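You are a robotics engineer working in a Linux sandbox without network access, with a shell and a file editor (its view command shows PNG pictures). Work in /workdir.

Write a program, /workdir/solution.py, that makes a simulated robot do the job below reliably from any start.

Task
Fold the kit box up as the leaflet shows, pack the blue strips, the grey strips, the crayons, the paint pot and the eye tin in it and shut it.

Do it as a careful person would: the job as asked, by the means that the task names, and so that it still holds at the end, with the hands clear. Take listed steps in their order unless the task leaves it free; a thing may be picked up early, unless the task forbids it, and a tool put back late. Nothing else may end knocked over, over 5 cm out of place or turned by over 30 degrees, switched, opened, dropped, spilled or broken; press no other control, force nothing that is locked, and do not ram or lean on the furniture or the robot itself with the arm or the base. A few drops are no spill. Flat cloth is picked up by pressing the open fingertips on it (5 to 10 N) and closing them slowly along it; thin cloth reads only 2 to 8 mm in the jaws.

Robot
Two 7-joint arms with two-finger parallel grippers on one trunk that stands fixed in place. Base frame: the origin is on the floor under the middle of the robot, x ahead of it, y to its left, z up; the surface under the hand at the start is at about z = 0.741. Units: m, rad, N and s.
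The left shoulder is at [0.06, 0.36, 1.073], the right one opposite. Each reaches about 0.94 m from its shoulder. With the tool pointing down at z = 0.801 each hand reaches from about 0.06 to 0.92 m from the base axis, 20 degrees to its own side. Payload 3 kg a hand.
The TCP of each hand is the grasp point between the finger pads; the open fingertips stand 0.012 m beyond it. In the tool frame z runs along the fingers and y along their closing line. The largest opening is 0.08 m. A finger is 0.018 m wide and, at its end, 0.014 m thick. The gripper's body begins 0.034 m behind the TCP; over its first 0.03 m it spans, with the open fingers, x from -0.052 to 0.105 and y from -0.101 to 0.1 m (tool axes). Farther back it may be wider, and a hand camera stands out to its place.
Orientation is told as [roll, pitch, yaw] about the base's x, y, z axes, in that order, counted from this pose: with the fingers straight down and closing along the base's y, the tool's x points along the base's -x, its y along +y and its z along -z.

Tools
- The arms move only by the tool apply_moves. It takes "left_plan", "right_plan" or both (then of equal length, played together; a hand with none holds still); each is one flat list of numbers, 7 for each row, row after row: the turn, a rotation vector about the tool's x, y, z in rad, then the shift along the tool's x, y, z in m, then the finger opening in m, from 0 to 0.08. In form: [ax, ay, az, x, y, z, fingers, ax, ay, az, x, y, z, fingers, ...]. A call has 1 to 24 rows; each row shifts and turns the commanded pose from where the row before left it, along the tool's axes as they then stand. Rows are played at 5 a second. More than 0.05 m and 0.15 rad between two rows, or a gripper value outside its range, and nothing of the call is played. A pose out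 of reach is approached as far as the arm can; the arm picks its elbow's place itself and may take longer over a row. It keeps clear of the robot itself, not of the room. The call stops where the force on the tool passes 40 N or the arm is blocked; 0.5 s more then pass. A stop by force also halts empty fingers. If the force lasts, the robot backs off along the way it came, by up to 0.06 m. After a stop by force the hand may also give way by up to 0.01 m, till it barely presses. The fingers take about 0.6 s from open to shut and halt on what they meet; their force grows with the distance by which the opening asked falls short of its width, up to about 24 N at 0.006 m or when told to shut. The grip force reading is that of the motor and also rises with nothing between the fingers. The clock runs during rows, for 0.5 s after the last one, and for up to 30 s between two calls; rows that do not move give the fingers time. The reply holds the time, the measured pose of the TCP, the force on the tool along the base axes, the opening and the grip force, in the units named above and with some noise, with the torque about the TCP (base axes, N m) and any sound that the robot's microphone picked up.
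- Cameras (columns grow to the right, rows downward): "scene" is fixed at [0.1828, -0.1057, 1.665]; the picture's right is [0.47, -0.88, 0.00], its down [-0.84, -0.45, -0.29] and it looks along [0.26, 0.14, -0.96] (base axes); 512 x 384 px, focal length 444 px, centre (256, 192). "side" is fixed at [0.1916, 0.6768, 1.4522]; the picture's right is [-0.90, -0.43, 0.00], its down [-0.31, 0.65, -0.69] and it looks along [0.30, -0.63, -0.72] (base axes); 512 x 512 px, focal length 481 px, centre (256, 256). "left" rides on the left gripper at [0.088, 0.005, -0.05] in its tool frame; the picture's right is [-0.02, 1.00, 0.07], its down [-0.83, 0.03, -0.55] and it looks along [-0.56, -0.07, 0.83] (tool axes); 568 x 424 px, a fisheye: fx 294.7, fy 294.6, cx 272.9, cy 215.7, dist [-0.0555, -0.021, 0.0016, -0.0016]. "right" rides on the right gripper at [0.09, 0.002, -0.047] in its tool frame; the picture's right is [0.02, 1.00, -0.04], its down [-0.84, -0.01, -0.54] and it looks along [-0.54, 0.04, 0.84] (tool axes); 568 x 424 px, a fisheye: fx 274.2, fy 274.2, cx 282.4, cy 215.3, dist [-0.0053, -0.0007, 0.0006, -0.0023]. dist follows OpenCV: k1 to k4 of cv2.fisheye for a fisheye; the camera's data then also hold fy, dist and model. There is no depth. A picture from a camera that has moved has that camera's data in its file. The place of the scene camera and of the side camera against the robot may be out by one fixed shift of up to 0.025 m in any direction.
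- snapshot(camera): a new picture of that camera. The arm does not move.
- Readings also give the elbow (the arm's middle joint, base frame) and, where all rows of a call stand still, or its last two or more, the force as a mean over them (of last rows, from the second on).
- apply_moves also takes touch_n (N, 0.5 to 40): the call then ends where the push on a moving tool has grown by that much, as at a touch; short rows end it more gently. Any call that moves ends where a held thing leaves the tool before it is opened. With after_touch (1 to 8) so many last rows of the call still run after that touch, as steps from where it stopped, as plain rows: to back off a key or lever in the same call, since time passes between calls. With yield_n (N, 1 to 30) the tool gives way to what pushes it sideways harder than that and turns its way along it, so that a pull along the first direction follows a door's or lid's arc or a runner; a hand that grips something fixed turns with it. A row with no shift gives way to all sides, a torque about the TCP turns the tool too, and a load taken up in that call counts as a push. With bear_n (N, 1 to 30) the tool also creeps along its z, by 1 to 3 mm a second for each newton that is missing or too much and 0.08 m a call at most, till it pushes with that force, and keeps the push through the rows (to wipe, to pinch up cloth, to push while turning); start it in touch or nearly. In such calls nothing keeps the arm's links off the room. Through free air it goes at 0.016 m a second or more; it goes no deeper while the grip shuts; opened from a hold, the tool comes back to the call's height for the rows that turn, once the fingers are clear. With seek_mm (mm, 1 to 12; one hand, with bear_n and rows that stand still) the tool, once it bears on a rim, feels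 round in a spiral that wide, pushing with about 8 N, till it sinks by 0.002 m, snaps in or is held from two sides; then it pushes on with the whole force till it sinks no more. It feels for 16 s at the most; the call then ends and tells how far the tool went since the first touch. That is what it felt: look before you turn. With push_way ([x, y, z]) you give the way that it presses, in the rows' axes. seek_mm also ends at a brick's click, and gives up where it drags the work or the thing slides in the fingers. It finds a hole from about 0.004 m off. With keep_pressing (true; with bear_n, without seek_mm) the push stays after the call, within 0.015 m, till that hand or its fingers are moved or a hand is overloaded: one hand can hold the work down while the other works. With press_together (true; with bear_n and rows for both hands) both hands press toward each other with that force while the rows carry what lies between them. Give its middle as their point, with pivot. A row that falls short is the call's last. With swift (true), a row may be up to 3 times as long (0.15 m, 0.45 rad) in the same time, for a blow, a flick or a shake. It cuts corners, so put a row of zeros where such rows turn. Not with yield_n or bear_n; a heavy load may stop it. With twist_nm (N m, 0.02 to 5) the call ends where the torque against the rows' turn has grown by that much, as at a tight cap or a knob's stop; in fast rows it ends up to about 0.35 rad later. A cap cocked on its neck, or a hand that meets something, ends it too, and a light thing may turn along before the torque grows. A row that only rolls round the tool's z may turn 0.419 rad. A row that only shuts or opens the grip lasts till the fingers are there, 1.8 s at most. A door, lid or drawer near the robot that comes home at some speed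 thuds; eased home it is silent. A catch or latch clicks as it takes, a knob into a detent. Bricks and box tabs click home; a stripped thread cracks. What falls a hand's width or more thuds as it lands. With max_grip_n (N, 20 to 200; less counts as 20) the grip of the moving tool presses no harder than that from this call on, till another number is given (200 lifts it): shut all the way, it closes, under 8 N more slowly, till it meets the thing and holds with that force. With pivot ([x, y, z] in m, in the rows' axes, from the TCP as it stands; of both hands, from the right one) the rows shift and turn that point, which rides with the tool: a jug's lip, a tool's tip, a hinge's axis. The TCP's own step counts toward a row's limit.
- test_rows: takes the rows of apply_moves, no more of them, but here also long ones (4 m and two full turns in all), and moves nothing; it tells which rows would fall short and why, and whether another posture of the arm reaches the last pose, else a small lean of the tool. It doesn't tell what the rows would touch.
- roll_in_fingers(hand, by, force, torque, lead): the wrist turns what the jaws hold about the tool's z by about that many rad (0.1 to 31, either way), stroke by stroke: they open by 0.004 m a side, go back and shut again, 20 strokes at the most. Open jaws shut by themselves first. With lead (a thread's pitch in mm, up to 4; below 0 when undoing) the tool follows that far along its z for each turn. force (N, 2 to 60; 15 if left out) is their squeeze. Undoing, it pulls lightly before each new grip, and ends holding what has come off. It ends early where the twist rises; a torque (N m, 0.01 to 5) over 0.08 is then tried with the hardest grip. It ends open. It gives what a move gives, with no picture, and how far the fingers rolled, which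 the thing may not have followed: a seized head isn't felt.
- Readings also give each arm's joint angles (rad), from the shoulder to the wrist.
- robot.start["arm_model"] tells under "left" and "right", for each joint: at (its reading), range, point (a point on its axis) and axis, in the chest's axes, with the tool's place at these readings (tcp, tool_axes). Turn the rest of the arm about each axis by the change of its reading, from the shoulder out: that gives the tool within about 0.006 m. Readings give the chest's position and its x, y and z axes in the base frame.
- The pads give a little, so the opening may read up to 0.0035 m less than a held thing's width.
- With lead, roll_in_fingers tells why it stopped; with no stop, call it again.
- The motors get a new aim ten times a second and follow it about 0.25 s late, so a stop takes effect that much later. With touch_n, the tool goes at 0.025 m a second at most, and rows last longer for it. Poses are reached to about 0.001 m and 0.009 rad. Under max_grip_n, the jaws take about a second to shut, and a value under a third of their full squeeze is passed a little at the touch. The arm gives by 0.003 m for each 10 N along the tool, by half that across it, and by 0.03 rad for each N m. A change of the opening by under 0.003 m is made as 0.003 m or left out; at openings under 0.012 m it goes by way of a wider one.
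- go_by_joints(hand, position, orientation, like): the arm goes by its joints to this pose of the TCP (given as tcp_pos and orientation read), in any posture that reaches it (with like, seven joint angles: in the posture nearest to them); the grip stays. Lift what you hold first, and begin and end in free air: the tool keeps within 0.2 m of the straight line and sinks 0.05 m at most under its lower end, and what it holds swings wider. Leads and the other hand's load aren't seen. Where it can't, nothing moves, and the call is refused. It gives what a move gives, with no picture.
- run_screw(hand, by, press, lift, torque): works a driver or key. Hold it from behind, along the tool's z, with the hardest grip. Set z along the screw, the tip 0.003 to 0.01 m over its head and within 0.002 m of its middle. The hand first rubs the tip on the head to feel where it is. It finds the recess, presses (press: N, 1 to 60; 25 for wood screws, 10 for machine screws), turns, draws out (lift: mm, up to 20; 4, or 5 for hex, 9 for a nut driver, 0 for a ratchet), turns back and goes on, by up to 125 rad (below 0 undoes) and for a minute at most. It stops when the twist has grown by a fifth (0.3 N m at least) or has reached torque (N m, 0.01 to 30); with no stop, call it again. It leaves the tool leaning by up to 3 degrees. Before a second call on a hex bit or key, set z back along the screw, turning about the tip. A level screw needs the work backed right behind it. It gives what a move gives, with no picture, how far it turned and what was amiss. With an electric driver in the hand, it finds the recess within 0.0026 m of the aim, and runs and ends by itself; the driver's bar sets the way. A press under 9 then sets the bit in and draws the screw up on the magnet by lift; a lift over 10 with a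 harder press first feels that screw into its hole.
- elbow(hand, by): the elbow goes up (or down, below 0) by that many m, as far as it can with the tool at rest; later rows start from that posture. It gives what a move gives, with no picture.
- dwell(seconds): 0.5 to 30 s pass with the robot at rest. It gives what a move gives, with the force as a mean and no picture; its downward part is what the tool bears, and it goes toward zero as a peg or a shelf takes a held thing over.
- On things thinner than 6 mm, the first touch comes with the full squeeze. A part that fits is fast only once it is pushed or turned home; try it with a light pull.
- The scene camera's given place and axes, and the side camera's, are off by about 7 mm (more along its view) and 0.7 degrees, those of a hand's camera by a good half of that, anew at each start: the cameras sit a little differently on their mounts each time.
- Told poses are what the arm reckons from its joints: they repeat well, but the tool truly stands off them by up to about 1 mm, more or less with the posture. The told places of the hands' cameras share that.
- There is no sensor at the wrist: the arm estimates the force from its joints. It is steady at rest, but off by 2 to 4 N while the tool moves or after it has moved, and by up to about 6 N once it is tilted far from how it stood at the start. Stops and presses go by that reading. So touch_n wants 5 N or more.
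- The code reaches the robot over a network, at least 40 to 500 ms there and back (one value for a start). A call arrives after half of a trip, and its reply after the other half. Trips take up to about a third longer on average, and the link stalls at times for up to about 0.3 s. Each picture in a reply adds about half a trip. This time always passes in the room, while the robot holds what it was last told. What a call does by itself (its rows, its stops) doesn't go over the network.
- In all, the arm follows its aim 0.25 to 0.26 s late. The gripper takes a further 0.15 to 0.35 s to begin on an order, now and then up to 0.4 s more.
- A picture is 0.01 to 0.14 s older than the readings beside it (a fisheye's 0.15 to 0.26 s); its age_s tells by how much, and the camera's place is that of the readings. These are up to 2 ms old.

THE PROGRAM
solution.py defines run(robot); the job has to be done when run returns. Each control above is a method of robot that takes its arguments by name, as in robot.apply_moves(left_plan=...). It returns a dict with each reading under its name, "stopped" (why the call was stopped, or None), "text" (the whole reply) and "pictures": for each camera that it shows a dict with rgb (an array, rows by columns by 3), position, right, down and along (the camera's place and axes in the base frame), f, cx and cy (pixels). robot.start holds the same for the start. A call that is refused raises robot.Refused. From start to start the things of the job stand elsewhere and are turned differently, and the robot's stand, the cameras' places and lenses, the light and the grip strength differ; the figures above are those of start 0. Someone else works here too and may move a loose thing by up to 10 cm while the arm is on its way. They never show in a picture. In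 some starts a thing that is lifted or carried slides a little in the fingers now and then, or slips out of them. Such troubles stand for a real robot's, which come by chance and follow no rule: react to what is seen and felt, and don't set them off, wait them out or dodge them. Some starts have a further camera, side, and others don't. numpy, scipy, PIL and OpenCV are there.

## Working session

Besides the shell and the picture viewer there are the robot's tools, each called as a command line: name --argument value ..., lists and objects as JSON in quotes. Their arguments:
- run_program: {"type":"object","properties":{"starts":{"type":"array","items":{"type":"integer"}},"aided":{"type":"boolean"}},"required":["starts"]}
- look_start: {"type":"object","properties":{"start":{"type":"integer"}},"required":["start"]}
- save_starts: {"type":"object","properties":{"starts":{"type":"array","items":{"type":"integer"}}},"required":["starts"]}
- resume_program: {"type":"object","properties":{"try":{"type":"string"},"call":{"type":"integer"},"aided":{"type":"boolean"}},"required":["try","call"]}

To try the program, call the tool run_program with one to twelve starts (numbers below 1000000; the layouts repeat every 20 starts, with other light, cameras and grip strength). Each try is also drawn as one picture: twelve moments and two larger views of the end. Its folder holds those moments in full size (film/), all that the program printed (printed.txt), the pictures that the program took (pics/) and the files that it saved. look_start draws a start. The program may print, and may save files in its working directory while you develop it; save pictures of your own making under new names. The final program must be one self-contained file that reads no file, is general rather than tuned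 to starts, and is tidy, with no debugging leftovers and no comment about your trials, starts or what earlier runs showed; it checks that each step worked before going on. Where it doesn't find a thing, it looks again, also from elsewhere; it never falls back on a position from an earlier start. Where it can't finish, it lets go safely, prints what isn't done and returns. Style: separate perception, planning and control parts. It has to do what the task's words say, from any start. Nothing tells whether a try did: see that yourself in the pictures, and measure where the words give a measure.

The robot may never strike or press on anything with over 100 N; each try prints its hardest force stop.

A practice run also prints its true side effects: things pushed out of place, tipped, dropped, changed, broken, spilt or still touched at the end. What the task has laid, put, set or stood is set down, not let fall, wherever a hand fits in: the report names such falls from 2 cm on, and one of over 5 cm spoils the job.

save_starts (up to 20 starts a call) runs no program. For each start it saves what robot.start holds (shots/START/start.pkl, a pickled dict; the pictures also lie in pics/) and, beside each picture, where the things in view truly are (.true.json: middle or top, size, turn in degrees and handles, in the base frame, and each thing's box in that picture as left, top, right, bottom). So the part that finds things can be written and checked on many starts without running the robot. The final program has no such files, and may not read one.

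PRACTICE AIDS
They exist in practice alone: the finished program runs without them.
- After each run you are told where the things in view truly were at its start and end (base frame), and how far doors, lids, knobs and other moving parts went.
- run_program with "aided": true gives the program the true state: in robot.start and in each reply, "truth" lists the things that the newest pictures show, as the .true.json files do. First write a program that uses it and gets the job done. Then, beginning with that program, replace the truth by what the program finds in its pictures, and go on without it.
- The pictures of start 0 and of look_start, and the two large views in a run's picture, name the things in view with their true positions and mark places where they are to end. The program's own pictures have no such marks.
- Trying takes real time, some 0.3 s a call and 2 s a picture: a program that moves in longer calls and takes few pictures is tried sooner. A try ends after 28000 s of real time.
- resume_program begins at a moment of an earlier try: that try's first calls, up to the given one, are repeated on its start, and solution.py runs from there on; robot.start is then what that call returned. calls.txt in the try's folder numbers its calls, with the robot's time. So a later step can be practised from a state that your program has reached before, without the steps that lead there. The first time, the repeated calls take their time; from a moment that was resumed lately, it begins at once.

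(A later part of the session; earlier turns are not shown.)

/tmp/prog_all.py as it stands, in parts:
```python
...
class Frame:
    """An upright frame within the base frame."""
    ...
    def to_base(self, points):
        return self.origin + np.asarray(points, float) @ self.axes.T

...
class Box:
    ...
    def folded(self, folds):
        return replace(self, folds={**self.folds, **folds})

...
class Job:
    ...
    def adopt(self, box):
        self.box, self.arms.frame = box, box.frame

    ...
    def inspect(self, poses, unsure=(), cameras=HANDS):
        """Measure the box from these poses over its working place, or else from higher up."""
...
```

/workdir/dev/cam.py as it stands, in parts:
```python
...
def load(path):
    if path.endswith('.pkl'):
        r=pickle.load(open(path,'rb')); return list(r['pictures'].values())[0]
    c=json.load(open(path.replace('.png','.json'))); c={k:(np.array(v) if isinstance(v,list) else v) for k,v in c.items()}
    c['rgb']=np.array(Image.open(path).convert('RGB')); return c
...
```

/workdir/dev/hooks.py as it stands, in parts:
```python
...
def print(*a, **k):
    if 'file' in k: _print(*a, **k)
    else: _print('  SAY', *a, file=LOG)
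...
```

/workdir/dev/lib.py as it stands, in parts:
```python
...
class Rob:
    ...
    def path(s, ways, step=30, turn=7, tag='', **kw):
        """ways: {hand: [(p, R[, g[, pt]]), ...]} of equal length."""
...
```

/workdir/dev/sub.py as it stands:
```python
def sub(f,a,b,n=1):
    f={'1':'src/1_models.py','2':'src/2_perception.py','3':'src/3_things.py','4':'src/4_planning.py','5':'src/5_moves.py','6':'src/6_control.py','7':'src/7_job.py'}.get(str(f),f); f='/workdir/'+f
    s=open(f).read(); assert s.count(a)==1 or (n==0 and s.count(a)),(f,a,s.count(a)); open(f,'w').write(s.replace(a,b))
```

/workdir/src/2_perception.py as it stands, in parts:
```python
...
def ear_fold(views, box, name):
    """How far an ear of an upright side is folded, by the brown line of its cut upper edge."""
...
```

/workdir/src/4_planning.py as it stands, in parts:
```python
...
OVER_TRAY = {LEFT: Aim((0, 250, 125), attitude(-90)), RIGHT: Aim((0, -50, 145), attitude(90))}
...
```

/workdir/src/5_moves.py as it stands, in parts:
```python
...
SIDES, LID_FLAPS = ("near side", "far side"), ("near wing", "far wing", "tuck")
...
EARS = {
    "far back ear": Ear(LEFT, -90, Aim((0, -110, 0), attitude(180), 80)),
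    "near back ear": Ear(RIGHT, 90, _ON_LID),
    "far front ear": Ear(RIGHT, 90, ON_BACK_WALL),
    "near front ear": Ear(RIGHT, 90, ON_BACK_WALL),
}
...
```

```bash
cd /workdir && cat dev/prog.py dev/sub.py dev/show.py lg; ls runs | tail -30
```

```text
import glob,sys,types
src=''.join(open(f).read() for f in sorted(glob.glob('/workdir/src/[0-9]_*.py')))
exec(compile(src,'/tmp/prog_all.py','exec')); open('/tmp/prog_all.py','w').write(src)
np.set_printoptions(suppress=True,linewidth=200,precision=2)
import pickle
def load_look(path,mounts=None):
    d=pickle.load(open(path,'rb'))
    d['V']=[View(c,dict(p,rgb=cv2.imdecode(p['rgb'],1)),h,m if mounts is None else mounts[c]) for c,p,h,m in d['views']]
    for k in ('box','true'):
        if d[k]: d[k]=Box(Frame(d[k][0],d[k][1]),d[k][2])
    return d
def rundir(r): return sorted(glob.glob('/workdir/runs/'+r+('' if 'start' in r else '*')))[-1]
def looks(r): return sorted(glob.glob(rundir(r)+'/look*.pkl'))
def draw(v,box,reach=3,gain=0,scale=1):
    im=cv2.resize(np.ascontiguousarray(v.rgb[...,::-1]).astype(np.uint8),None,fx=scale,fy=scale,interpolation=cv2.INTER_CUBIC); P,N,_=silhouette(v,box)
    if len(P):
        o,c,_=edge_offsets(v,P,N,reach); a=(np.stack(v.project(P),1)+.5)*scale; b=(np.stack(v.project(P+N*o[:,None]*gain),1)+.5)*scale
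        for p,q,oo,cc in zip(a,b,o,c):
            col=(255,0,0) if cc<.3 else (0,255,0) if abs(oo)<1 else (0,0,255)
            cv2.circle(im,tuple(p.astype(int).tolist()),1,col,-1)
            if gain and cc>.3: cv2.line(im,tuple(p.astype(int).tolist()),tuple(q.astype(int).tolist()),col)
    return im
def mont(ims,k=3,path='/tmp/a.png'):
    h=max(i.shape[0] for i in ims); w=max(i.shape[1] for i in ims); ims=[cv2.copyMakeBorder(i,0,h-i.shape[0],0,w-i.shape[1],0) for i in ims]
    k=min(k,len(ims)); ims+=[ims[0]*0]*(-len(ims)%k); cv2.imwrite(path,np.vstack([np.hstack(ims[i:i+k]) for i in range(0,len(ims),k)]))
def shot(s):
    import json
    S=pickle.load(open(f'/workdir/shots/{s}/start.pkl','rb')); T={}
    for f in glob.glob(f'/workdir/shots/{s}/pics/*.true.json'):
        j=json.load(open(f))
        for t in (j if isinstance(j,list) else j['things']): T[t['name']]=t
    t=T['kit box']; box=Box(Frame(np.array(t['centre'])*1000-(0,0,1.5),t['yaw']))
    so={h:hand_solids(1000*np.array(S[h+'_tcp_pos']),Rotation.from_euler('xyz',S[h+'_orientation']).as_matrix()@FINGERS_DOWN,80) for h in HANDS}
    return [View(h,S['pictures'][h],so[h][:-2]+so[other_hand(h)],np.zeros(len(MOUNT_DOUBT))) for h in HANDS],box,T
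def sub(f,a,b,n=1):
    f={'1':'src/1_models.py','2':'src/2_perception.py','3':'src/3_things.py','4':'src/4_planning.py','5':'src/5_moves.py','6':'src/6_control.py','7':'src/7_job.py'}.get(str(f),f); f='/workdir/'+f
    s=open(f).read(); assert s.count(a)==1 or (n==0 and s.count(a)),(f,a,s.count(a)); open(f,'w').write(s.replace(a,b))
"""show.py RUN N[,N..] [box]: pictures of looks; box = draw the true box's silhouette"""
import sys; sys.path.insert(0,'/workdir/dev')
from prog import *
ims=[]
for n in sys.argv[2].split(','):
    d=load_look(rundir(sys.argv[1])+f'/look{int(n):03d}.pkl')
    for v in d['V']:
        ims.append(draw(v,d[sys.argv[3]]) if len(sys.argv)>3 else np.ascontiguousarray(v.rgb[...,::-1]).astype(np.uint8))
mont(ims,2 if len(ims)==4 else 3)
#!/bin/bash
# lg RUNGLOB|-N [grep pattern]
if [[ $1 == -* ]]; then ds=$(ls -d /workdir/runs/* | sort | tail $1); else ds=$(ls -d /workdir/runs/$1*); fi
for d in $ds; do basename $d; grep -E "${2:-.}" $d/log.txt; done
045_start3
046_start11
046_start16
046_start3
046_start8
047_start11
047_start8
048_start8
049_start11
049_start8
050_start11
051_start11
052_start11
053_start11
054_start11
055_start11
056_start11
057_start0
057_start1
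057_start13
057_start2
057_start3
057_start4
058_start1
058_start13
058_start3
058_start4
059_start13
059_start3
061_start29
```

```bash
cd /workdir && cat > /tmp/e.py <<'E'
import sys; sys.path.insert(0,'/workdir/dev')
from sub import sub
sub(7,'''    job.inspect(OVER_TRAY, {**dict.fromkeys(SIDES, range(70, 100, 5)), **dict.fromkeys(EARS, (-12, 5, 25, 45, 88))})
''','''    views = job.inspect(OVER_TRAY, dict.fromkeys(SIDES, range(70, 100, 5)))
    job.adopt(job.box.folded({name: ear_fold(views, job.box, name) for name in EARS}))
''')
sub(2,'''[name for name in unsure if "ear" not in name]''','list(unsure)')
E
python3 /tmp/e.py && ./mk
```

```text
(no output)
```

run_program --starts '[3,13]' --aided true

```text
start 3: the program ran to its end; ended at 45 s after 26 calls; force stops 0; side effects: none; picture: runs/065_start3/film.png
truly, at the start (base frame, m): kit box middle [0.448, 0.242, 0.751], turned 37.0 degrees; blue strips middle [0.544, -0.056, 0.766], turned 117.0 degrees; kit box inside top [0.447, 0.243, 0.752], turned 37.0 degrees; grey strips middle [0.585, -0.016, 0.766], turned 112.0 degrees; crayons middle [0.421, -0.088, 0.766], turned 119.0 degrees; paint pot middle [0.469, -0.025, 0.774], turned 151.0 degrees; eye tin middle [0.508, -0.127, 0.769], turned 130.0 degrees; packing board middle [0.514, -0.073, 0.753], turned -69.0 degrees; kit box right side middle [0.533, 0.304, 0.751], turned to -0.0 degrees (shut 90.0, open 0.0); kit box right front ear middle [0.593, 0.222, 0.751], turned to -0.0 degrees (shut 90.0, open 0.0); kit box front wall middle [0.508, 0.161, 0.751], turned to -0.0 degrees (shut 90.0, open 0.0); kit box right back ear middle [0.473, 0.384, 0.751], turned to 0.0 degrees (shut 90.0, open 0.0); kit box back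 wall middle [0.388, 0.322, 0.751], turned to -0.0 degrees (shut 90.0, open 0.0); kit box wall top middle [0.524, 0.139, 0.751], turned to -0.0 degrees (shut 90.0, open 0.0); box leaflet middle [0.765, 0.255, 0.882], turned -92.0 degrees; kit box inner wall middle [0.54, 0.118, 0.751], turned to 0.0 degrees (shut 90.0, open 0.0)
truly, at the end (base frame, m): kit box middle [0.448, 0.242, 0.751], turned 37.0 degrees; blue strips middle [0.544, -0.056, 0.766], turned 117.0 degrees; kit box inside top [0.447, 0.243, 0.752], turned 37.0 degrees; grey strips middle [0.585, -0.016, 0.766], turned 112.0 degrees; crayons middle [0.421, -0.088, 0.766], turned 119.0 degrees; paint pot middle [0.469, -0.025, 0.774], turned 151.0 degrees; eye tin middle [0.508, -0.127, 0.769], turned 130.0 degrees; kit box front wall middle [0.508, 0.161, 0.751], turned to -0.0 degrees (shut 90.0, open 0.0); kit box wall top middle [0.524, 0.139, 0.751], turned to 0.0 degrees (shut 90.0, open 0.0); kit box left front ear middle [0.425, 0.097, 0.751], turned to 0.0 degrees (shut 90.0, open 0.0); kit box inner wall middle [0.54, 0.118, 0.751], turned to 0.0 degrees (shut 90.0, open 0.0); kit box left side middle [0.364, 0.179, 0.751], turned to 0.0 degrees (shut 90.0, open 0.0); kit box right front ear middle [0.594, 0.222, 0.751], turned to 0.0 degrees (shut 90.0, open 0.0); kit box right side middle [0.533, 0.304, 0.751], turned to 0.0 degrees (shut 90.0, open 0.0); kit box back wall middle [0.389, 0.322, 0.751], turned to 0.0 degrees (shut 90.0, open 0.0); kit box left back ear middle [0.305, 0.259, 0.751], turned to 0.0 degrees (shut 90.0, open 0.0)
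truly, parts that move: kit box right side turns from 90 (shut) to 0 (open) degrees: -0 at the start, -0 to -0 on the way, 0 at the end; kit box right front ear turns from 90 (shut) to 0 (open) degrees: -0 at the start, -0 to -0 on the way, 0 at the end; kit box front wall turns from 90 (shut) to 0 (open) degrees: -0 at the start, -0 to -0 on the way, -0 at the end; kit box right back ear turns from 90 (shut) to 0 (open) degrees: 0 at the start, 0 to 0 on the way, 0 at the end; kit box back wall turns from 90 (shut) to 0 (open) degrees: -0 at the start, -0 to -0 on the way, 0 at the end; kit box wall top turns from 90 (shut) to 0 (open) degrees: -0 at the start, -0 to -0 on the way, 0 at the end; kit box inner wall turns from 90 (shut) to 0 (open) degrees: 0 at the start, 0 to 0 on the way, 0 at the end; kit box left side turns from 90 (shut) to 0 (open) degrees: 0 at the start, 0 to 0 on the way, 0 at the end
FAILED find the blank could not find the blank

start 13: the program ran to its end; ended at 768 s after 313 calls; force stops 1, the hardest at 44 N; side effects: none; picture: runs/065_start13/film.png
truly, at the start (base frame, m): kit box middle [0.513, 0.2, 0.746], turned 25.0 degrees; blue strips middle [0.601, -0.058, 0.763], turned 82.0 degrees; kit box inside top [0.512, 0.202, 0.748], turned 25.0 degrees; grey strips middle [0.552, -0.088, 0.763], turned 80.0 degrees; crayons middle [0.415, -0.123, 0.762], turned 84.0 degrees; paint pot middle [0.489, -0.033, 0.769], turned 51.0 degrees; eye tin middle [0.495, -0.118, 0.763], turned 66.0 degrees; kit box right side middle [0.608, 0.245, 0.746], turned to 0.0 degrees (shut 90.0, open 0.0); box leaflet middle [0.763, 0.244, 0.878], turned -80.0 degrees; kit box right back ear middle [0.566, 0.335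, 0.746], turned to 0.0 degrees (shut 90.0, open 0.0); kit box back wall middle [0.47, 0.291, 0.746], turned to -0.0 degrees (shut 90.0, open 0.0); kit box right front ear middle [0.651, 0.152, 0.746], turned to -0.0 degrees (shut 90.0, open 0.0); kit box front wall middle [0.555, 0.109, 0.746], turned to -0.0 degrees (shut 90.0, open 0.0); kit box left side middle [0.418, 0.156, 0.746], turned to 0.0 degrees (shut 90.0, open 0.0); kit box wall top middle [0.567, 0.085, 0.746], turned to -0.0 degrees (shut 90.0, open 0.0); kit box right lid wing middle [0.515, 0.42, 0.746], turned to 0.0 degrees (shut 90.0, open 0.0)
truly, at the end (base frame, m): kit box middle [0.461, 0.21, 0.747], turned 1.0 degrees; blue strips middle [0.601, -0.058, 0.763], turned 82.0 degrees; kit box inside top [0.461, 0.211, 0.748], turned 1.0 degrees; grey strips middle [0.552, -0.088, 0.763], turned 80.0 degrees; crayons middle [0.415, -0.123, 0.762], turned 84.0 degrees; paint pot middle [0.489, -0.033, 0.769], turned 51.0 degrees; eye tin middle [0.495, -0.118, 0.763], turned 66.0 degrees; kit box inner wall middle [0.463, 0.102, 0.793], turned to 42.4 degrees (shut 90.0, open 0.0); kit box left front ear middle [0.408, 0.135, 0.772], turned to 89.0 degrees (shut 90.0, open 0.0); kit box wall top middle [0.463, 0.09, 0.77], turned to 54.6 degrees (shut 90.0, open 0.0); kit box lid middle [0.459, 0.405, 0.746], turned to 0.0 degrees (shut 90.0, open 0.0); kit box left lid wing middle [0.364, 0.407, 0.747], turned to 0.1 degrees (shut 90.0, open 0.0); kit box front wall middle [0.463, 0.112, 0.756], turned to 24.9 degrees (shut 90.0, open 0.0); kit box lid flap middle [0.457, 0.495, 0.747], turned to 0.6 degrees (shut 90.0, open 0.0); kit box right front ear middle [0.516, 0.136, 0.772], turned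 to 88.5 degrees (shut 90.0, open 0.0); kit box left side middle [0.378, 0.209, 0.77], turned to 85.7 degrees (shut 90.0, open 0.0)
truly, parts that move: kit box right side turns from 90 (shut) to 0 (open) degrees: 0 at the start, 0 to 145.6 on the way, 85.8 at the end; kit box right back ear turns from 90 (shut) to 0 (open) degrees: 0 at the start, -26.7 to 161.6 on the way, 88 at the end; kit box back wall turns from 90 (shut) to 0 (open) degrees: -0 at the start, -0.6 to 0.6 on the way, 0.6 at the end; kit box right front ear turns from 90 (shut) to 0 (open) degrees: -0 at the start, -12.4 to 163.4 on the way, 88.5 at the end; kit box front wall turns from 90 (shut) to 0 (open) degrees: -0 at the start, -0 to 90.6 on the way, 24.9 at the end; kit box left side turns from 90 (shut) to 0 (open) degrees: 0 at the start, 0 to 145.3 on the way, 85.7 at the end; kit box wall top turns from 90 (shut) to 0 (open) degrees: -0 at the start, -0 to 97.8 on the way, 54.6 at the end; kit box right lid wing turns from 90 (shut) to 0 (open) degrees: 0 at the start, 0 to 0.1 on the way, 0.1 at the end
FAILED crease the lid's flaps could not crease the lid's flaps
```

```bash
cd /workdir && ./lg 065_start3 | cut -c1-260 | head -50; ./lg 065_start13 | sed -n '/== 4/,$p' | cut -c1-260 | head -120
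```

```text
065_start3
== 0 find the blank call 0 t=0.0
#1 swing<survey | l[440.0,229.8,300.1] F[1,-1,1] g80.1 | box[448, 242, 8] y37
#2 swing<survey | r[440.1,-130.3,300.1] F[0,0,0] g80.1
#3 survey | l[440.1,229.9,300.0] F[0,0,0] g80.1 | r[439.9,-130.3,300.2] F[1,0,0] g80.1
  FIT#6 [449.9 242.1 744.4] y36.4 n589 0.82 err[-1.6  1.   5.1] 0.6  [ 0.4 -0.4  1.1 -0.  -0.3 -0.3  0.1] [ 0.   0.4 -0.8  0.1 -0.1  0.1 -0.1]
#7 land_on_blank<survey | l[32.4,201.1,55.0] F[-1,-1,1] g20.5 | r[-0.0,-76.4,54.3] F[-1,1,0] g43.9
#8 lower<land | l[31.7,200.2,19.9] F[1,0,2] g20.5
#9 touch<land | l[32.3,199.6,8.6] F[1,-1,2] g20.5 | touch
#10 lower<land | r[0.1,-75.8,21.1] F[-1,0,2] g43.9
#11 touch<land | r[0.5,-75.6,9.2] F[0,-1,1] g43.9 | touch
#12 leave_blank<survey | l[-1.6,199.9,137.8] F[1,0,-1] g79.8 | r[-40.5,-74.9,152.8] F[0,1,0] g80.1
#13 leave_blank<survey | l[-1.5,199.5,138.9] F[1,-1,-1] g79.8 | r[-40.7,-75.0,152.7] F[0,0,1] g80.1
#14 leave_blank<survey | l[-1.4,199.5,138.9] F[1,-1,-1] g79.8 | r[-39.8,-75.4,152.6] F[0,0,1] g80.1
  SAY find the blank: a hand did not get to where it was sent
REFUSED go_by_joints swing<survey it found no way there; nothing moved
#15 swing<survey | l[399.6,290.9,245.9] F[1,1,0] g79.8
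#16 swing<survey | l[399.5,291.1,245.7] F[1,1,0] g79.8
#17 swing<survey | l[399.5,291.1,245.8] F[1,1,0] g79.8
  SAY find the blank: a hand did not get to where it was sent
REFUSED go_by_joints swing<survey it found no way there; nothing moved
#18 swing<survey | l[399.5,291.1,245.8] F[1,1,0] g79.8
#19 swing<survey | l[399.5,291.1,245.8] F[1,1,0] g79.8
#20 swing<survey | l[399.5,291.1,245.8] F[1,1,0] g79.8
  SAY find the blank: a hand did not get to where it was sent
REFUSED go_by_joints swing<survey it found no way there; nothing moved
#21 swing<survey | l[399.5,291.1,245.8] F[1,1,0] g79.8
#22 swing<survey | l[399.5,291.1,245.8] F[1,1,0] g79.8
#23 swing<survey | l[399.5,291.1,245.8] F[1,1,0] g79.8
  SAY find the blank: a hand did not get to where it was sent
FAILED could not find the blank
== end 23 45.2 {}
== 4 lock the front wall call 194 t=515.8
#195 take_places<inspect | l[-0.1,249.8,125.4] F[1,3,-2] g79.5 | r[-0.2,-50.3,145.1] F[1,0,1] g80.0
#196 swing<take_places | l[-0.1,249.8,125.4] F[1,3,-2] g79.5
#197 swing<take_places | r[-0.1,-50.3,145.0] F[1,0,1] g80.0
  FIT#200 [441.9 210.2 745.4] y0.5 n388 0.63 err[0.1 0.8 0.1] 0.5 
  FIT#200 [441.9 210.6 745.4] y0.5 n392 0.64 err[0.1 0.4 0.1] 0.5 FW=4~0.2(0)
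#201 take_places<fold_front | l[4.2,249.2,125.3] F[2,3,-2] g79.5 | r[-8.6,-169.6,144.9] F[1,2,1] g80.0
#202 swing<take_places | l[-5.6,220.2,124.9] F[1,1,0] g79.5
#203 swing<take_places | r[-0.1,-170.0,125.4] F[-2,1,-1] g80.0
#204 hold<fold_front | l[-11.8,109.1,62.7] F[2,-1,1] g79.5
#205 lower<land | l[-12.4,109.0,8.8] F[3,2,0] g79.5
#206 touch<land | l[-12.4,109.4,3.0] F[1,1,1] g79.5 | touch
#207 press<hold | l[-12.3,109.4,2.6] F[-3,4,27] g79.6
  FIT#210 [441.7 209.  745.4] y0.2 n135 0.47 err[ 0.3  2.  -0.9] 0.8 
  FIT#210 [441.6 208.9 745.4] y0.2 n140 0.49 err[ 0.4  2.1 -0.9] 0.8 
#211 find_rim<fold_front | r[-0.4,-195.8,40.4] F[-1,0,0] g62.0
#212 lower<find_rim | r[-0.4,-196.4,8.3] F[0,1,2] g62.0
#213 find_rim<fold_front | r[-0.6,-196.2,2.0] F[0,1,2] g62.0
#214 touch<find_rim | r[-1.1,-188.3,1.3] F[-1,-1,1] g62.0 | touch
#215 shift<find_rim | r[-0.8,-188.9,1.5] F[0,0,2] g62.0
#216 touch<find_rim | r[-0.9,-189.6,0.2] F[1,1,2] g62.0 | touch
#217 press<fold_front | r[2.1,-183.0,16.9] F[1,-12,4] g61.9 | FW=3 IW=10 WT=10
#218 fold_front | r[7.0,-175.6,41.4] F[2,-3,1] g62.3 | FW=9 IW=16 WT=32
#219 fold_front | r[22.0,-166.6,67.6] F[1,-1,1] g61.8 | FW=27 IW=14 WT=44
#220 fold_front | r[41.0,-94.9,73.8] F[2,-1,2] g61.8 | FW=76 IW=12 WT=58
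  FIT#223 [441.1 205.5 745.4] y0.4 n128 0.46 err[ 0.9  5.5 -0.9] 0.6 
  FIT#223 [441.1 209.9 745.4] y1.0 n105 0.45 err[ 1.   1.1 -0.9] -0.0 FW=81~0.4(76)
#224 push<fold_front | r[50.4,-75.1,69.6] F[-2,-3,1] g55.7 | ffe=91 FW=91 IW=10
#225 push<fold_front | r[51.5,-63.8,65.5] F[-1,-2,2] g39.2 | WT=63
#226 push<fold_front | r[51.3,-64.7,58.3] F[1,-1,2] g39.6 | ffe=89 FW=87 IW=12 WT=74
#227 push<fold_front | r[51.3,-64.5,48.0] F[1,1,4] g39.7 | fs=89 WT=90
#228 push<fold_front | r[51.2,-63.7,40.1] F[-2,0,7] g32.7 | IW=27 WT=92
#229 push<fold_front | r[50.7,-65.2,31.8] F[0,2,8] g26.0 | FW=90 IW=41 WT=98
#230 push<fold_front | r[50.7,-68.0,25.4] F[-2,4,5] g20.5 | IW=59
#231 push<fold_front | r[50.6,-66.9,20.8] F[-2,4,9] g21.3
#232 push<fold_front | r[48.7,-68.8,20.7] F[-2,-2,4] g18.5 | IW=74 WT=88 | STOP the force on the tool passed its limit at 44 N
  SAY lock the front wall: stopped in row 4 (left hand): the force on the tool passed its limit at 44 N (the readings are from after the stop); the commanded pose is now the measured one
#233 ease_off<release | l[-9.1,109.3,26.6] F[0,1,-2] g79.5
#234 ease_off<back_off | l[-9.0,109.2,26.5] F[0,1,-2] g79.5
#235 ease_off<back_off | l[-9.4,109.5,116.6] F[0,0,-2] g79.5 | IW=77 WT=86
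#236 ease_off<back_off | r[49.1,-68.4,19.6] F[-1,-2,1] g24.5 | IW=68 | box[1, -1, 0] y-1
#237 ease_off<back_off | r[71.4,-71.3,106.4] F[-1,2,0] g24.6 | FW=88 IW=66 | box[25, -12, 62] y3
#238 take_places<inspect | l[-9.2,250.3,124.8] F[2,0,0] g79.5 | r[81.3,-66.9,124.8] F[-2,0,-1] g79.6 | FW=50 IW=42 WT=55 | box[28, -4, 0] y3
#239 swing<take_places | l[0.4,249.7,125.0] F[-2,2,-2] g79.5
#240 swing<take_places | r[0.4,-50.0,144.7] F[-2,0,1] g79.6
  FIT#243 [463.3 204.3 745.4] y1.1 n278 0.56 err[-0.3  0.7  0.1] -0.1 
  FIT#243 [463.4 204.2 745.4] y1.1 n273 0.54 err[-0.4  0.8  0.1] -0.1 FW=93~2.0(50)
== 5 crease the lid's flaps call 243 t=604.4
#244 take_places<inspect | l[0.1,269.9,125.1] F[1,1,0] g79.5 | r[0.6,-50.2,144.5] F[-2,0,0] g79.6
#245 swing<take_places | l[0.8,269.9,125.2] F[1,2,0] g79.5
#246 swing<take_places | r[0.5,-49.9,144.6] F[0,1,0] g79.6
  FIT#249 [463.6 204.7 745.4] y1.1 n249 0.62 err[-0.6  0.3  0.1] -0.1 
  FIT#249 [463.6 204.1 745.4] y1.1 n277 0.69 err[-0.6  0.9  0.1] -0.1 nw=4~1.0(0) fw=2~0.7(0) t=1~0.5(0)
  GOAL [425.  165.  745.4] 2 edge 292 -0.04
#250 take_places<grip_tray | l[-13.1,370.0,124.8] F[0,0,0] g79.5 | r[-31.2,-183.4,145.4] F[1,-1,1] g79.6
#251 swing<take_places | l[0.3,370.3,125.4] F[3,2,-2] g79.5
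#252 swing<take_places | r[0.2,-183.0,125.2] F[1,-1,0] g79.6
#253 grip_tray<bring_box | r[-0.2,-72.9,60.1] F[0,-2,1] g39.6
  FIT#256 [459.9 205.3 745.4] y0.1 n123 0.26 err[ 3.1 -0.3  0.1] 0.9 
  FIT#256 [459.3 205.3 745.4] y0.0 n120 0.25 err[ 3.7 -0.3  0.1] 1.0 
  SAY crease the lid's flaps: the box is not to be seen
#257 ease_off<back_off | r[-0.1,-73.1,60.2] F[0,-2,0] g45.6
#258 ease_off<back_off | r[-1.0,-73.7,150.9] F[-1,2,1] g45.6
#259 take_places<inspect | l[46.5,407.7,125.4] F[1,0,-2] g79.5 | r[38.6,-50.3,150.9] F[1,-1,0] g79.6
#260 swing<take_places | l[1.0,269.9,125.0] F[0,2,1] g79.5
#261 swing<take_places | r[0.0,-50.5,144.8] F[-1,0,2] g79.6
  FIT#264 [463.8 203.9 745.4] y1.1 n260 0.62 err[-0.8  1.1  0.1] -0.1 
  FIT#264 [463.7 204.3 745.4] y1.0 n258 0.62 err[-0.6  0.7  0.1] -0.0 nw=2~1.0(0) fw=2~0.8(0) t=1~0.4(0)
#265 take_places<grip_tray | l[-43.6,370.8,124.1] F[1,1,0] g79.5 | r[-38.1,-182.4,145.2] F[1,-1,1] g79.6
#266 swing<take_places | l[0.6,369.9,125.4] F[0,1,-2] g79.5
#267 swing<take_places | r[-0.1,-183.0,124.8] F[1,1,2] g79.6
#268 grip_tray<bring_box | r[0.1,-72.5,60.3] F[-1,0,1] g39.6
  FIT#271 [459.9 205.2 745.4] y0.1 n129 0.27 err[ 3.1 -0.2  0.1] 0.9 
  FIT#271 [462.6 205.4 745.4] y0.8 n189 0.45 err[ 0.4 -0.4  0.1] 0.2 
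#272 lower<grip_tray | r[-0.2,-73.0,19.4] F[1,0,0] g39.6 | ffe=83 FW=24 nfe=84 | box[0, 32, 0] y-1
#273 grip_tray<bring_box | r[0.2,-73.3,19.7] F[2,0,-1] g7.4 | FW=20 IW=39 WT=51 | box[-1, 47, 0] y0
  SAY crease the lid's flaps: the front wall is not in the jaws
#274 ease_off<back_off | r[0.2,-73.3,19.9] F[2,0,-1] g13.4
#275 ease_off<back_off | r[0.4,-73.7,109.1] F[0,0,-1] g13.5 | FW=30 IW=35 WT=44 | box[-1, 32, 53] y0
#276 take_places<inspect | l[46.7,407.8,125.4] F[1,2,0] g79.5 | r[37.8,-50.1,124.7] F[0,1,0] g80.0 | fs=87 | box[39, 50, 0] y-1
#277 swing<take_places | l[0.5,269.7,125.1] F[3,2,1] g79.5
#278 swing<take_places | r[0.1,-50.2,145.1] F[-1,0,0] g80.0
  FIT#281 [462.1 214.6 745.4] y0.6 n243 0.54 err[-0.1  1.4  0.1] 0.4 
  FIT#281 [462.1 214.9 745.4] y0.5 n270 0.60 err[-0.1  1.1  0.1] 0.5 nw=2~0.9(0) fw=-1~0.7(0) t=1~0.5(1)
#282 take_places<grip_tray | l[-43.9,370.3,126.0] F[-1,0,-2] g79.5 | r[-36.2,-183.3,145.3] F[1,-1,-1] g80.0
#283 swing<take_places | l[0.3,370.1,125.4] F[2,0,0] g79.5
#284 swing<take_places | r[-0.3,-183.1,124.5] F[-2,1,0] g80.0
#285 grip_tray<bring_box | r[0.1,-72.8,60.5] F[-1,0,1] g40.0 | FW=14 IW=44 WT=55
  FIT#288 [458.4 214.9 745.4] y-0.5 n129 0.27 err[3.6 0.2 0.1] 1.5 
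  FIT#288 [457.8 215.  745.4] y-0.6 n144 0.29 err[4.2 0.  0.1] 1.6 
  SAY crease the lid's flaps: the box is not to be seen
#289 ease_off<back_off | r[0.3,-73.0,60.7] F[-1,0,0] g46.0 | WT=54
#290 ease_off<back_off | r[0.4,-72.7,149.5] F[-1,0,-2] g46.0 | FW=27 IW=40 WT=51
#291 take_places<inspect | l[48.7,418.6,125.2] F[2,1,-2] g79.5 | r[37.3,-50.2,150.0] F[-1,0,1] g80.0
#292 swing<take_places | l[0.5,270.3,125.1] F[1,2,2] g79.5
#293 swing<take_places | r[0.5,-50.3,145.1] F[1,1,0] g80.0
  FIT#296 [463.1 213.6 745.4] y0.8 n252 0.56 err[-0.1  1.4  0.1] 0.2 
  FIT#296 [463.  213.6 745.4] y0.8 n267 0.59 err[-0.   1.4  0.1] 0.2 nw=1~1.1(0) fw=-1~0.7(0) t=1~0.4(1)
#297 take_places<grip_tray | l[-44.8,369.7,125.4] F[1,1,2] g79.5 | r[-38.2,-182.5,145.0] F[0,1,0] g80.0
#298 swing<take_places | l[0.3,370.8,125.2] F[2,0,-2] g79.5
#299 swing<take_places | r[-0.2,-182.6,124.9] F[-1,0,2] g80.0
#300 grip_tray<bring_box | r[0.3,-72.9,60.9] F[1,2,-1] g40.0 | FW=18 IW=46 WT=59
  FIT#303 [459.6 213.6 745.4] y-0.2 n155 0.31 err[3.4 1.4 0.1] 1.2 
  FIT#303 [462.  214.2 745.4] y0.4 n209 0.44 err[1.  0.8 0.1] 0.6 
#304 lower<grip_tray | r[0.6,-72.9,20.1] F[-2,1,2] g39.9 | ffe=90 FW=4 IW=72 nfe=90 WT=94 | box[0, -19, 0] y1
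#305 grip_tray<bring_box | r[0.6,-72.9,20.4] F[-2,-1,4] g7.8 | ffe=96 FW=13 nfe=96 | box[-1, -6, 0] y1
  SAY crease the lid's flaps: the front wall is not in the jaws
#306 ease_off<back_off | r[0.5,-72.8,20.6] F[-3,-1,3] g13.8 | box[-1, -9, 0] y1
#307 ease_off<back_off | r[-0.4,-73.9,109.2] F[0,0,1] g13.8 | ffe=88 FW=25 IW=42 nfe=89 WT=55 | box[-1, -4, 0] y1
#308 take_places<inspect | l[47.9,417.1,125.0] F[2,0,0] g79.5 | r[36.6,-49.5,125.1] F[0,0,2] g79.8
#309 swing<take_places | l[0.4,269.1,125.0] F[2,4,2] g79.5
#310 swing<take_places | r[0.6,-50.0,145.1] F[1,2,1] g79.8
  FIT#313 [461.1 208.5 745.4] y0.6 n287 0.61 err[-0.1  1.5  0.1] 0.4 
  FIT#313 [460.8 208.3 745.4] y0.5 n282 0.59 err[0.2 1.7 0.1] 0.5 nw=1~0.9(0) fw=-0~0.7(0) t=1~0.5(1)
FAILED could not crease the lid's flaps
== end 313 766.6 {'fs': 86, 'fbe': 88, 'ffe': 88, 'FW': 25, 'ns': 86, 'WT': 55, 'nbe': 89, 'IW': 42, 'nfe': 89}
```

```bash
cd /workdir && cat dev/jl.py; python3 dev/jl.py 065_start3 | tail -14; for r in 052_start11 046_start8 046_start16 046_start3; do echo $r; grep -nE "IW=|click|SND" runs/$r/log.txt | cut -c1-200 | head -16; done
```

```text
import sys,glob
from arm import *
d=sorted(glob.glob('/workdir/runs/'+sys.argv[1]+'*'))[-1]
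for i,l in enumerate(open(d+'/joints.txt')):
    t,a,b,s=eval(l); a,b=np.array(a),np.array(b); g=gap(a,b); la,lb=limit('left',a),limit('right',b)
    if g[0]<25 or la[0]<.12 or lb[0]<.12 or t in sys.argv[2:]: print(i,t,'gap %.0f(%d%d)'%g,'sw %.0f %.0f'%(swivel('left',a),swivel('right',b)),'lim %.2f@%d %.2f@%d'%(*la,*lb))
4 7 gap 61(44) sw -0 -27 lim 0.03@4 0.81@2
5 8 gap 44(44) sw 0 -27 lim 0.07@4 0.81@2
6 9 gap 47(44) sw 1 -27 lim 0.08@4 0.81@2
7 10 gap 38(44) sw 1 -27 lim 0.08@4 0.76@2
8 11 gap 37(44) sw 1 -27 lim 0.08@4 0.74@2
9 12 gap 132(54) sw 43 -23 lim 0.00@4 1.10@2
10 13 gap 131(54) sw 43 -23 lim 0.00@4 1.10@2
11 14 gap 132(54) sw 43 -23 lim 0.00@4 1.10@2
052_start11
47:#189 press<fold_front | r[1.9,-186.6,16.9] F[0,-14,3] g61.5 | FW=4 IW=10 WT=10
48:#190 fold_front | r[7.1,-175.9,41.5] F[3,-4,1] g62.1 | FW=6 IW=39 WT=18
49:#191 fold_front | r[22.5,-167.0,67.6] F[2,-4,1] g61.5 | FW=28 IW=42 WT=21
50:#192 fold_front | r[40.4,-94.1,74.2] F[3,-2,3] g61.7 | FW=84 IW=46
51:#196 push<fold_front | r[50.0,-74.7,68.9] F[0,-3,4] g55.4 | ffe=90 FW=90 IW=48 WT=26
52:#197 push<fold_front | r[51.7,-63.5,64.4] F[0,-3,2] g40.1 | IW=52 WT=29
53:#198 push<fold_front | r[51.6,-63.8,58.0] F[-1,0,6] g40.6 | IW=61
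54:#199 push<fold_front | r[51.4,-65.1,47.1] F[1,0,5] g40.5 | IW=80
55:#200 push<fold_front | r[51.3,-65.0,37.3] F[-1,0,6] g32.6 | IW=99
56:#201 push<fold_front | r[51.3,-67.1,29.8] F[0,1,4] g25.7 | FW=89 IW=117
57:#202 push<fold_front | r[51.2,-68.6,24.2] F[-1,0,4] g19.9 | FW=90 IW=125 WT=32
60:#204 push<latch | r[44.6,-73.9,15.2] F[-3,2,1] g14.6 | IW=122 WT=49 | box[-1, -2, 0] y-1 | STOP the held thing left the tool
64:#208 press<latch | r[43.5,-74.1,9.9] F[-7,-10,30] g12.6 | IW=107 WT=69
65:#209 press<latch | r[44.1,-74.2,7.6] F[-5,-8,30] g12.4 | IW=91 WT=89 | SND heard: click, click
76:#220 grip_tray<bring_lid_near | r[0.0,-73.5,19.6] F[1,0,2] g9.5 | IW=93
166:#317 grip_tray<raise_back_wall | r[0.2,-73.1,19.7] F[-1,0,2] g9.5 | IW=95
046_start8
046_start16
046_start3
```

```bash
cd /workdir && cat > /tmp/t.py <<'E'
import sys; sys.path.insert(0,'/workdir/dev')
from prog import *
import json
rows=[]
for s in range(100):
    T={}
    for f in glob.glob(f'/workdir/shots/{s}/pics/*.true.json'):
        j=json.load(open(f))
        for t in (j if isinstance(j,list) else j['things']): T[t['name']]=t
    t=T['kit box']; F=Frame(np.array(t['centre'])*1000,t['yaw'])
    d=[np.linalg.norm(F.to_base(p)[:2]-(60,360)) for p in [(np.clip(F.yaw,0,32),200,0),(np.clip(1.4*F.yaw,0,52),200,0),(np.clip(1.4*F.yaw,0,52),200-np.clip(F.yaw-15,0,25),0)]]
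    rows.append((d[0],s,F.origin.round(),F.yaw,np.round(d)))
for r in sorted(rows)[:14]: print(r[1:])
E
python3 /tmp/t.py; cat dev/mock.py
```

```text
(3, array([448., 242., 751.]), 37.0, array([299., 317., 327.]))
(23, array([448., 242., 751.]), 37.0, array([299., 317., 327.]))
(43, array([448., 242., 751.]), 37.0, array([299., 317., 327.]))
(63, array([448., 242., 751.]), 37.0, array([299., 317., 327.]))
(83, array([448., 242., 751.]), 37.0, array([299., 317., 327.]))
(19, array([498., 215., 749.]), 34.0, array([355., 369., 378.]))
(39, array([498., 215., 749.]), 34.0, array([355., 369., 378.]))
(59, array([498., 215., 749.]), 34.0, array([355., 369., 378.]))
(79, array([498., 215., 749.]), 34.0, array([355., 369., 378.]))
(99, array([498., 215., 749.]), 34.0, array([355., 369., 378.]))
(21, array([487., 204., 744.]), 28.0, array([359., 370., 375.]))
(1, array([488., 204., 744.]), 28.0, array([360., 371., 376.]))
(41, array([488., 204., 744.]), 28.0, array([360., 371., 376.]))
(61, array([488., 204., 744.]), 28.0, array([360., 371., 376.]))
"""kinematic dry run: mock.py FIRST LAST [x,y,yaw ...] prints worst gaps per step"""
import sys,pickle
sys.path.insert(0,'/workdir/dev')
import prog as P, arm as A, numpy as np
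from scipy.spatial.transform import Rotation as Rot
S=pickle.load(open('/workdir/shots/0/start.pkl','rb'))
class Mock:
    class Refused(Exception): pass
    def __init__(s):
        s.q={h:np.array(S[h+'_joint angles']) for h in P.HANDS}; s.g={h:.08 for h in P.HANDS}; s.start={**S,**s.rep()}; s.reset()
    def reset(s): s.w={}
    def rep(s,stopped=None):
        r=dict(stopped=stopped,text='heard: click, click',t=0)
        for h in P.HANDS:
            _,_,p,R=A.fk(h,s.q[h]); r.update({h+'_tcp_pos':p,h+'_orientation':Rot.from_matrix(R@P.FINGERS_DOWN).as_euler('xyz'),h+'_force':np.zeros(3),h+'_grip_width':s.g[h],h+'_joint angles':s.q[h]})
        return r
    def who(s):
        f=sys._getframe(2); o=[]
        while f and f.f_code.co_name!='<module>':
            if 'prog_all' in f.f_code.co_filename and 'Arms' not in f.f_code.co_qualname: o.append(f'{f.f_code.co_name}:{f.f_lineno}')
            f=f.f_back
        return o[0] if o else ''
    def note(s,hands=True):
        q=s.q; v={'arms':A.gap(q['left'],q['right'])[0],'self':A.selfgap('left',q['left']),'lim':min(A.limit(h,q[h])[0] for h in q)*100}
        H=[(*A.fk(h,q[h])[2:],s.g[h]*1000) for h in q]
        if hands and np.linalg.norm(H[0][0]-H[1][0])<.25: v['hands']=A.hands(*H)
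        for k,x in v.items():
            if x<s.w.get(k,(1e9,))[0]: s.w[k]=(x,s.who())
    def apply_moves(s,left_plan=None,right_plan=None,touch_n=None,**kw):
        plans={h:np.reshape(p,(-1,7)) for h,p in (('left',left_plan),('right',right_plan)) if p}; n=len(next(iter(plans.values())))
        pose={h:list(A.fk(h,s.q[h])[2:]) for h in plans}; touch_n=None if touch_n==10 else touch_n; n=int(n*.5) if touch_n else n; d=0
        for i in range(n):
            for h,rows in plans.items():
                p,R=pose[h]; pose[h]=[p+R@rows[i,3:6],R@Rot.from_rotvec(rows[i,:3]).as_matrix()]; s.g[h]=rows[i,6]; d+=np.linalg.norm(rows[i,3:6])+.15*np.linalg.norm(rows[i,:3])
            if d>.012 or i==n-1:
                d=0
                for h in plans:
                    q=A.ik(h,*pose[h],s.q[h])
                    if np.isnan(q).any(): s.w['UNREACH']=(0,s.who())
                    else: s.q[h]=q
                s.note()
        return s.rep('touch' if touch_n else None)
    def go_by_joints(s,hand,position,orientation,like):
        q=A.ik(hand,np.array(position),Rot.from_euler('xyz',orientation).as_matrix()@P.FINGERS_DOWN,like); q0=s.q[hand]
        if np.isnan(q).any(): s.w['UNREACH']=(0,s.who()); q=np.array(like)
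        for k in np.linspace(0,1,7)[1:]: s.q[hand]=q0+(q-q0)*k; s.note()
        return s.rep()
    def dwell(s,seconds): return s.rep()
def dry(first,last,x,y,yaw,show=dict(arms=22,hands=8,self=15,lim=15,UNREACH=1)):
    m=Mock(); job=P.Job(m); F=P.Frame(P.vec(x,y,741),yaw); job.adopt(P.Box(F))
    P.best_frame=lambda *a:F
    P.find_box=lambda v,b,u:b; P.Arms.views=lambda *a:[]; job.goal=F; P.Arms.width=lambda s,h:max(9,s.reply[h+'_grip_width']*1000)
    for h,yy in zip(P.HANDS,(250,-150)): job.arms.swing(h,P.Aim((0,yy,130),P.attitude(-90 if h=='left' else 90)))
    print('frame',x,y,yaw)
    for st in [x for x in P.STEPS[first:last+1] if 'pack' not in x[0]]:
        m.reset(); name=getattr(st,'__name__',None) or st[0]
        try: [st[2](job,x) for x in st[1](job)]; st[1](job)
        except P.Trouble as e: print('   ',name,'TROUBLE',e)
        o=[f'{k} {v:.0f} {w}' for k,(v,w) in m.w.items() if v<show[k]]
        if o: print('   ',name,' | '.join(o))
if __name__=='__main__':
    for f in sys.argv[3:] or ['455,140,0','470,270,0','440,210,6','470,200,-6']: dry(int(sys.argv[1]),int(sys.argv[2]),*eval(f))
```

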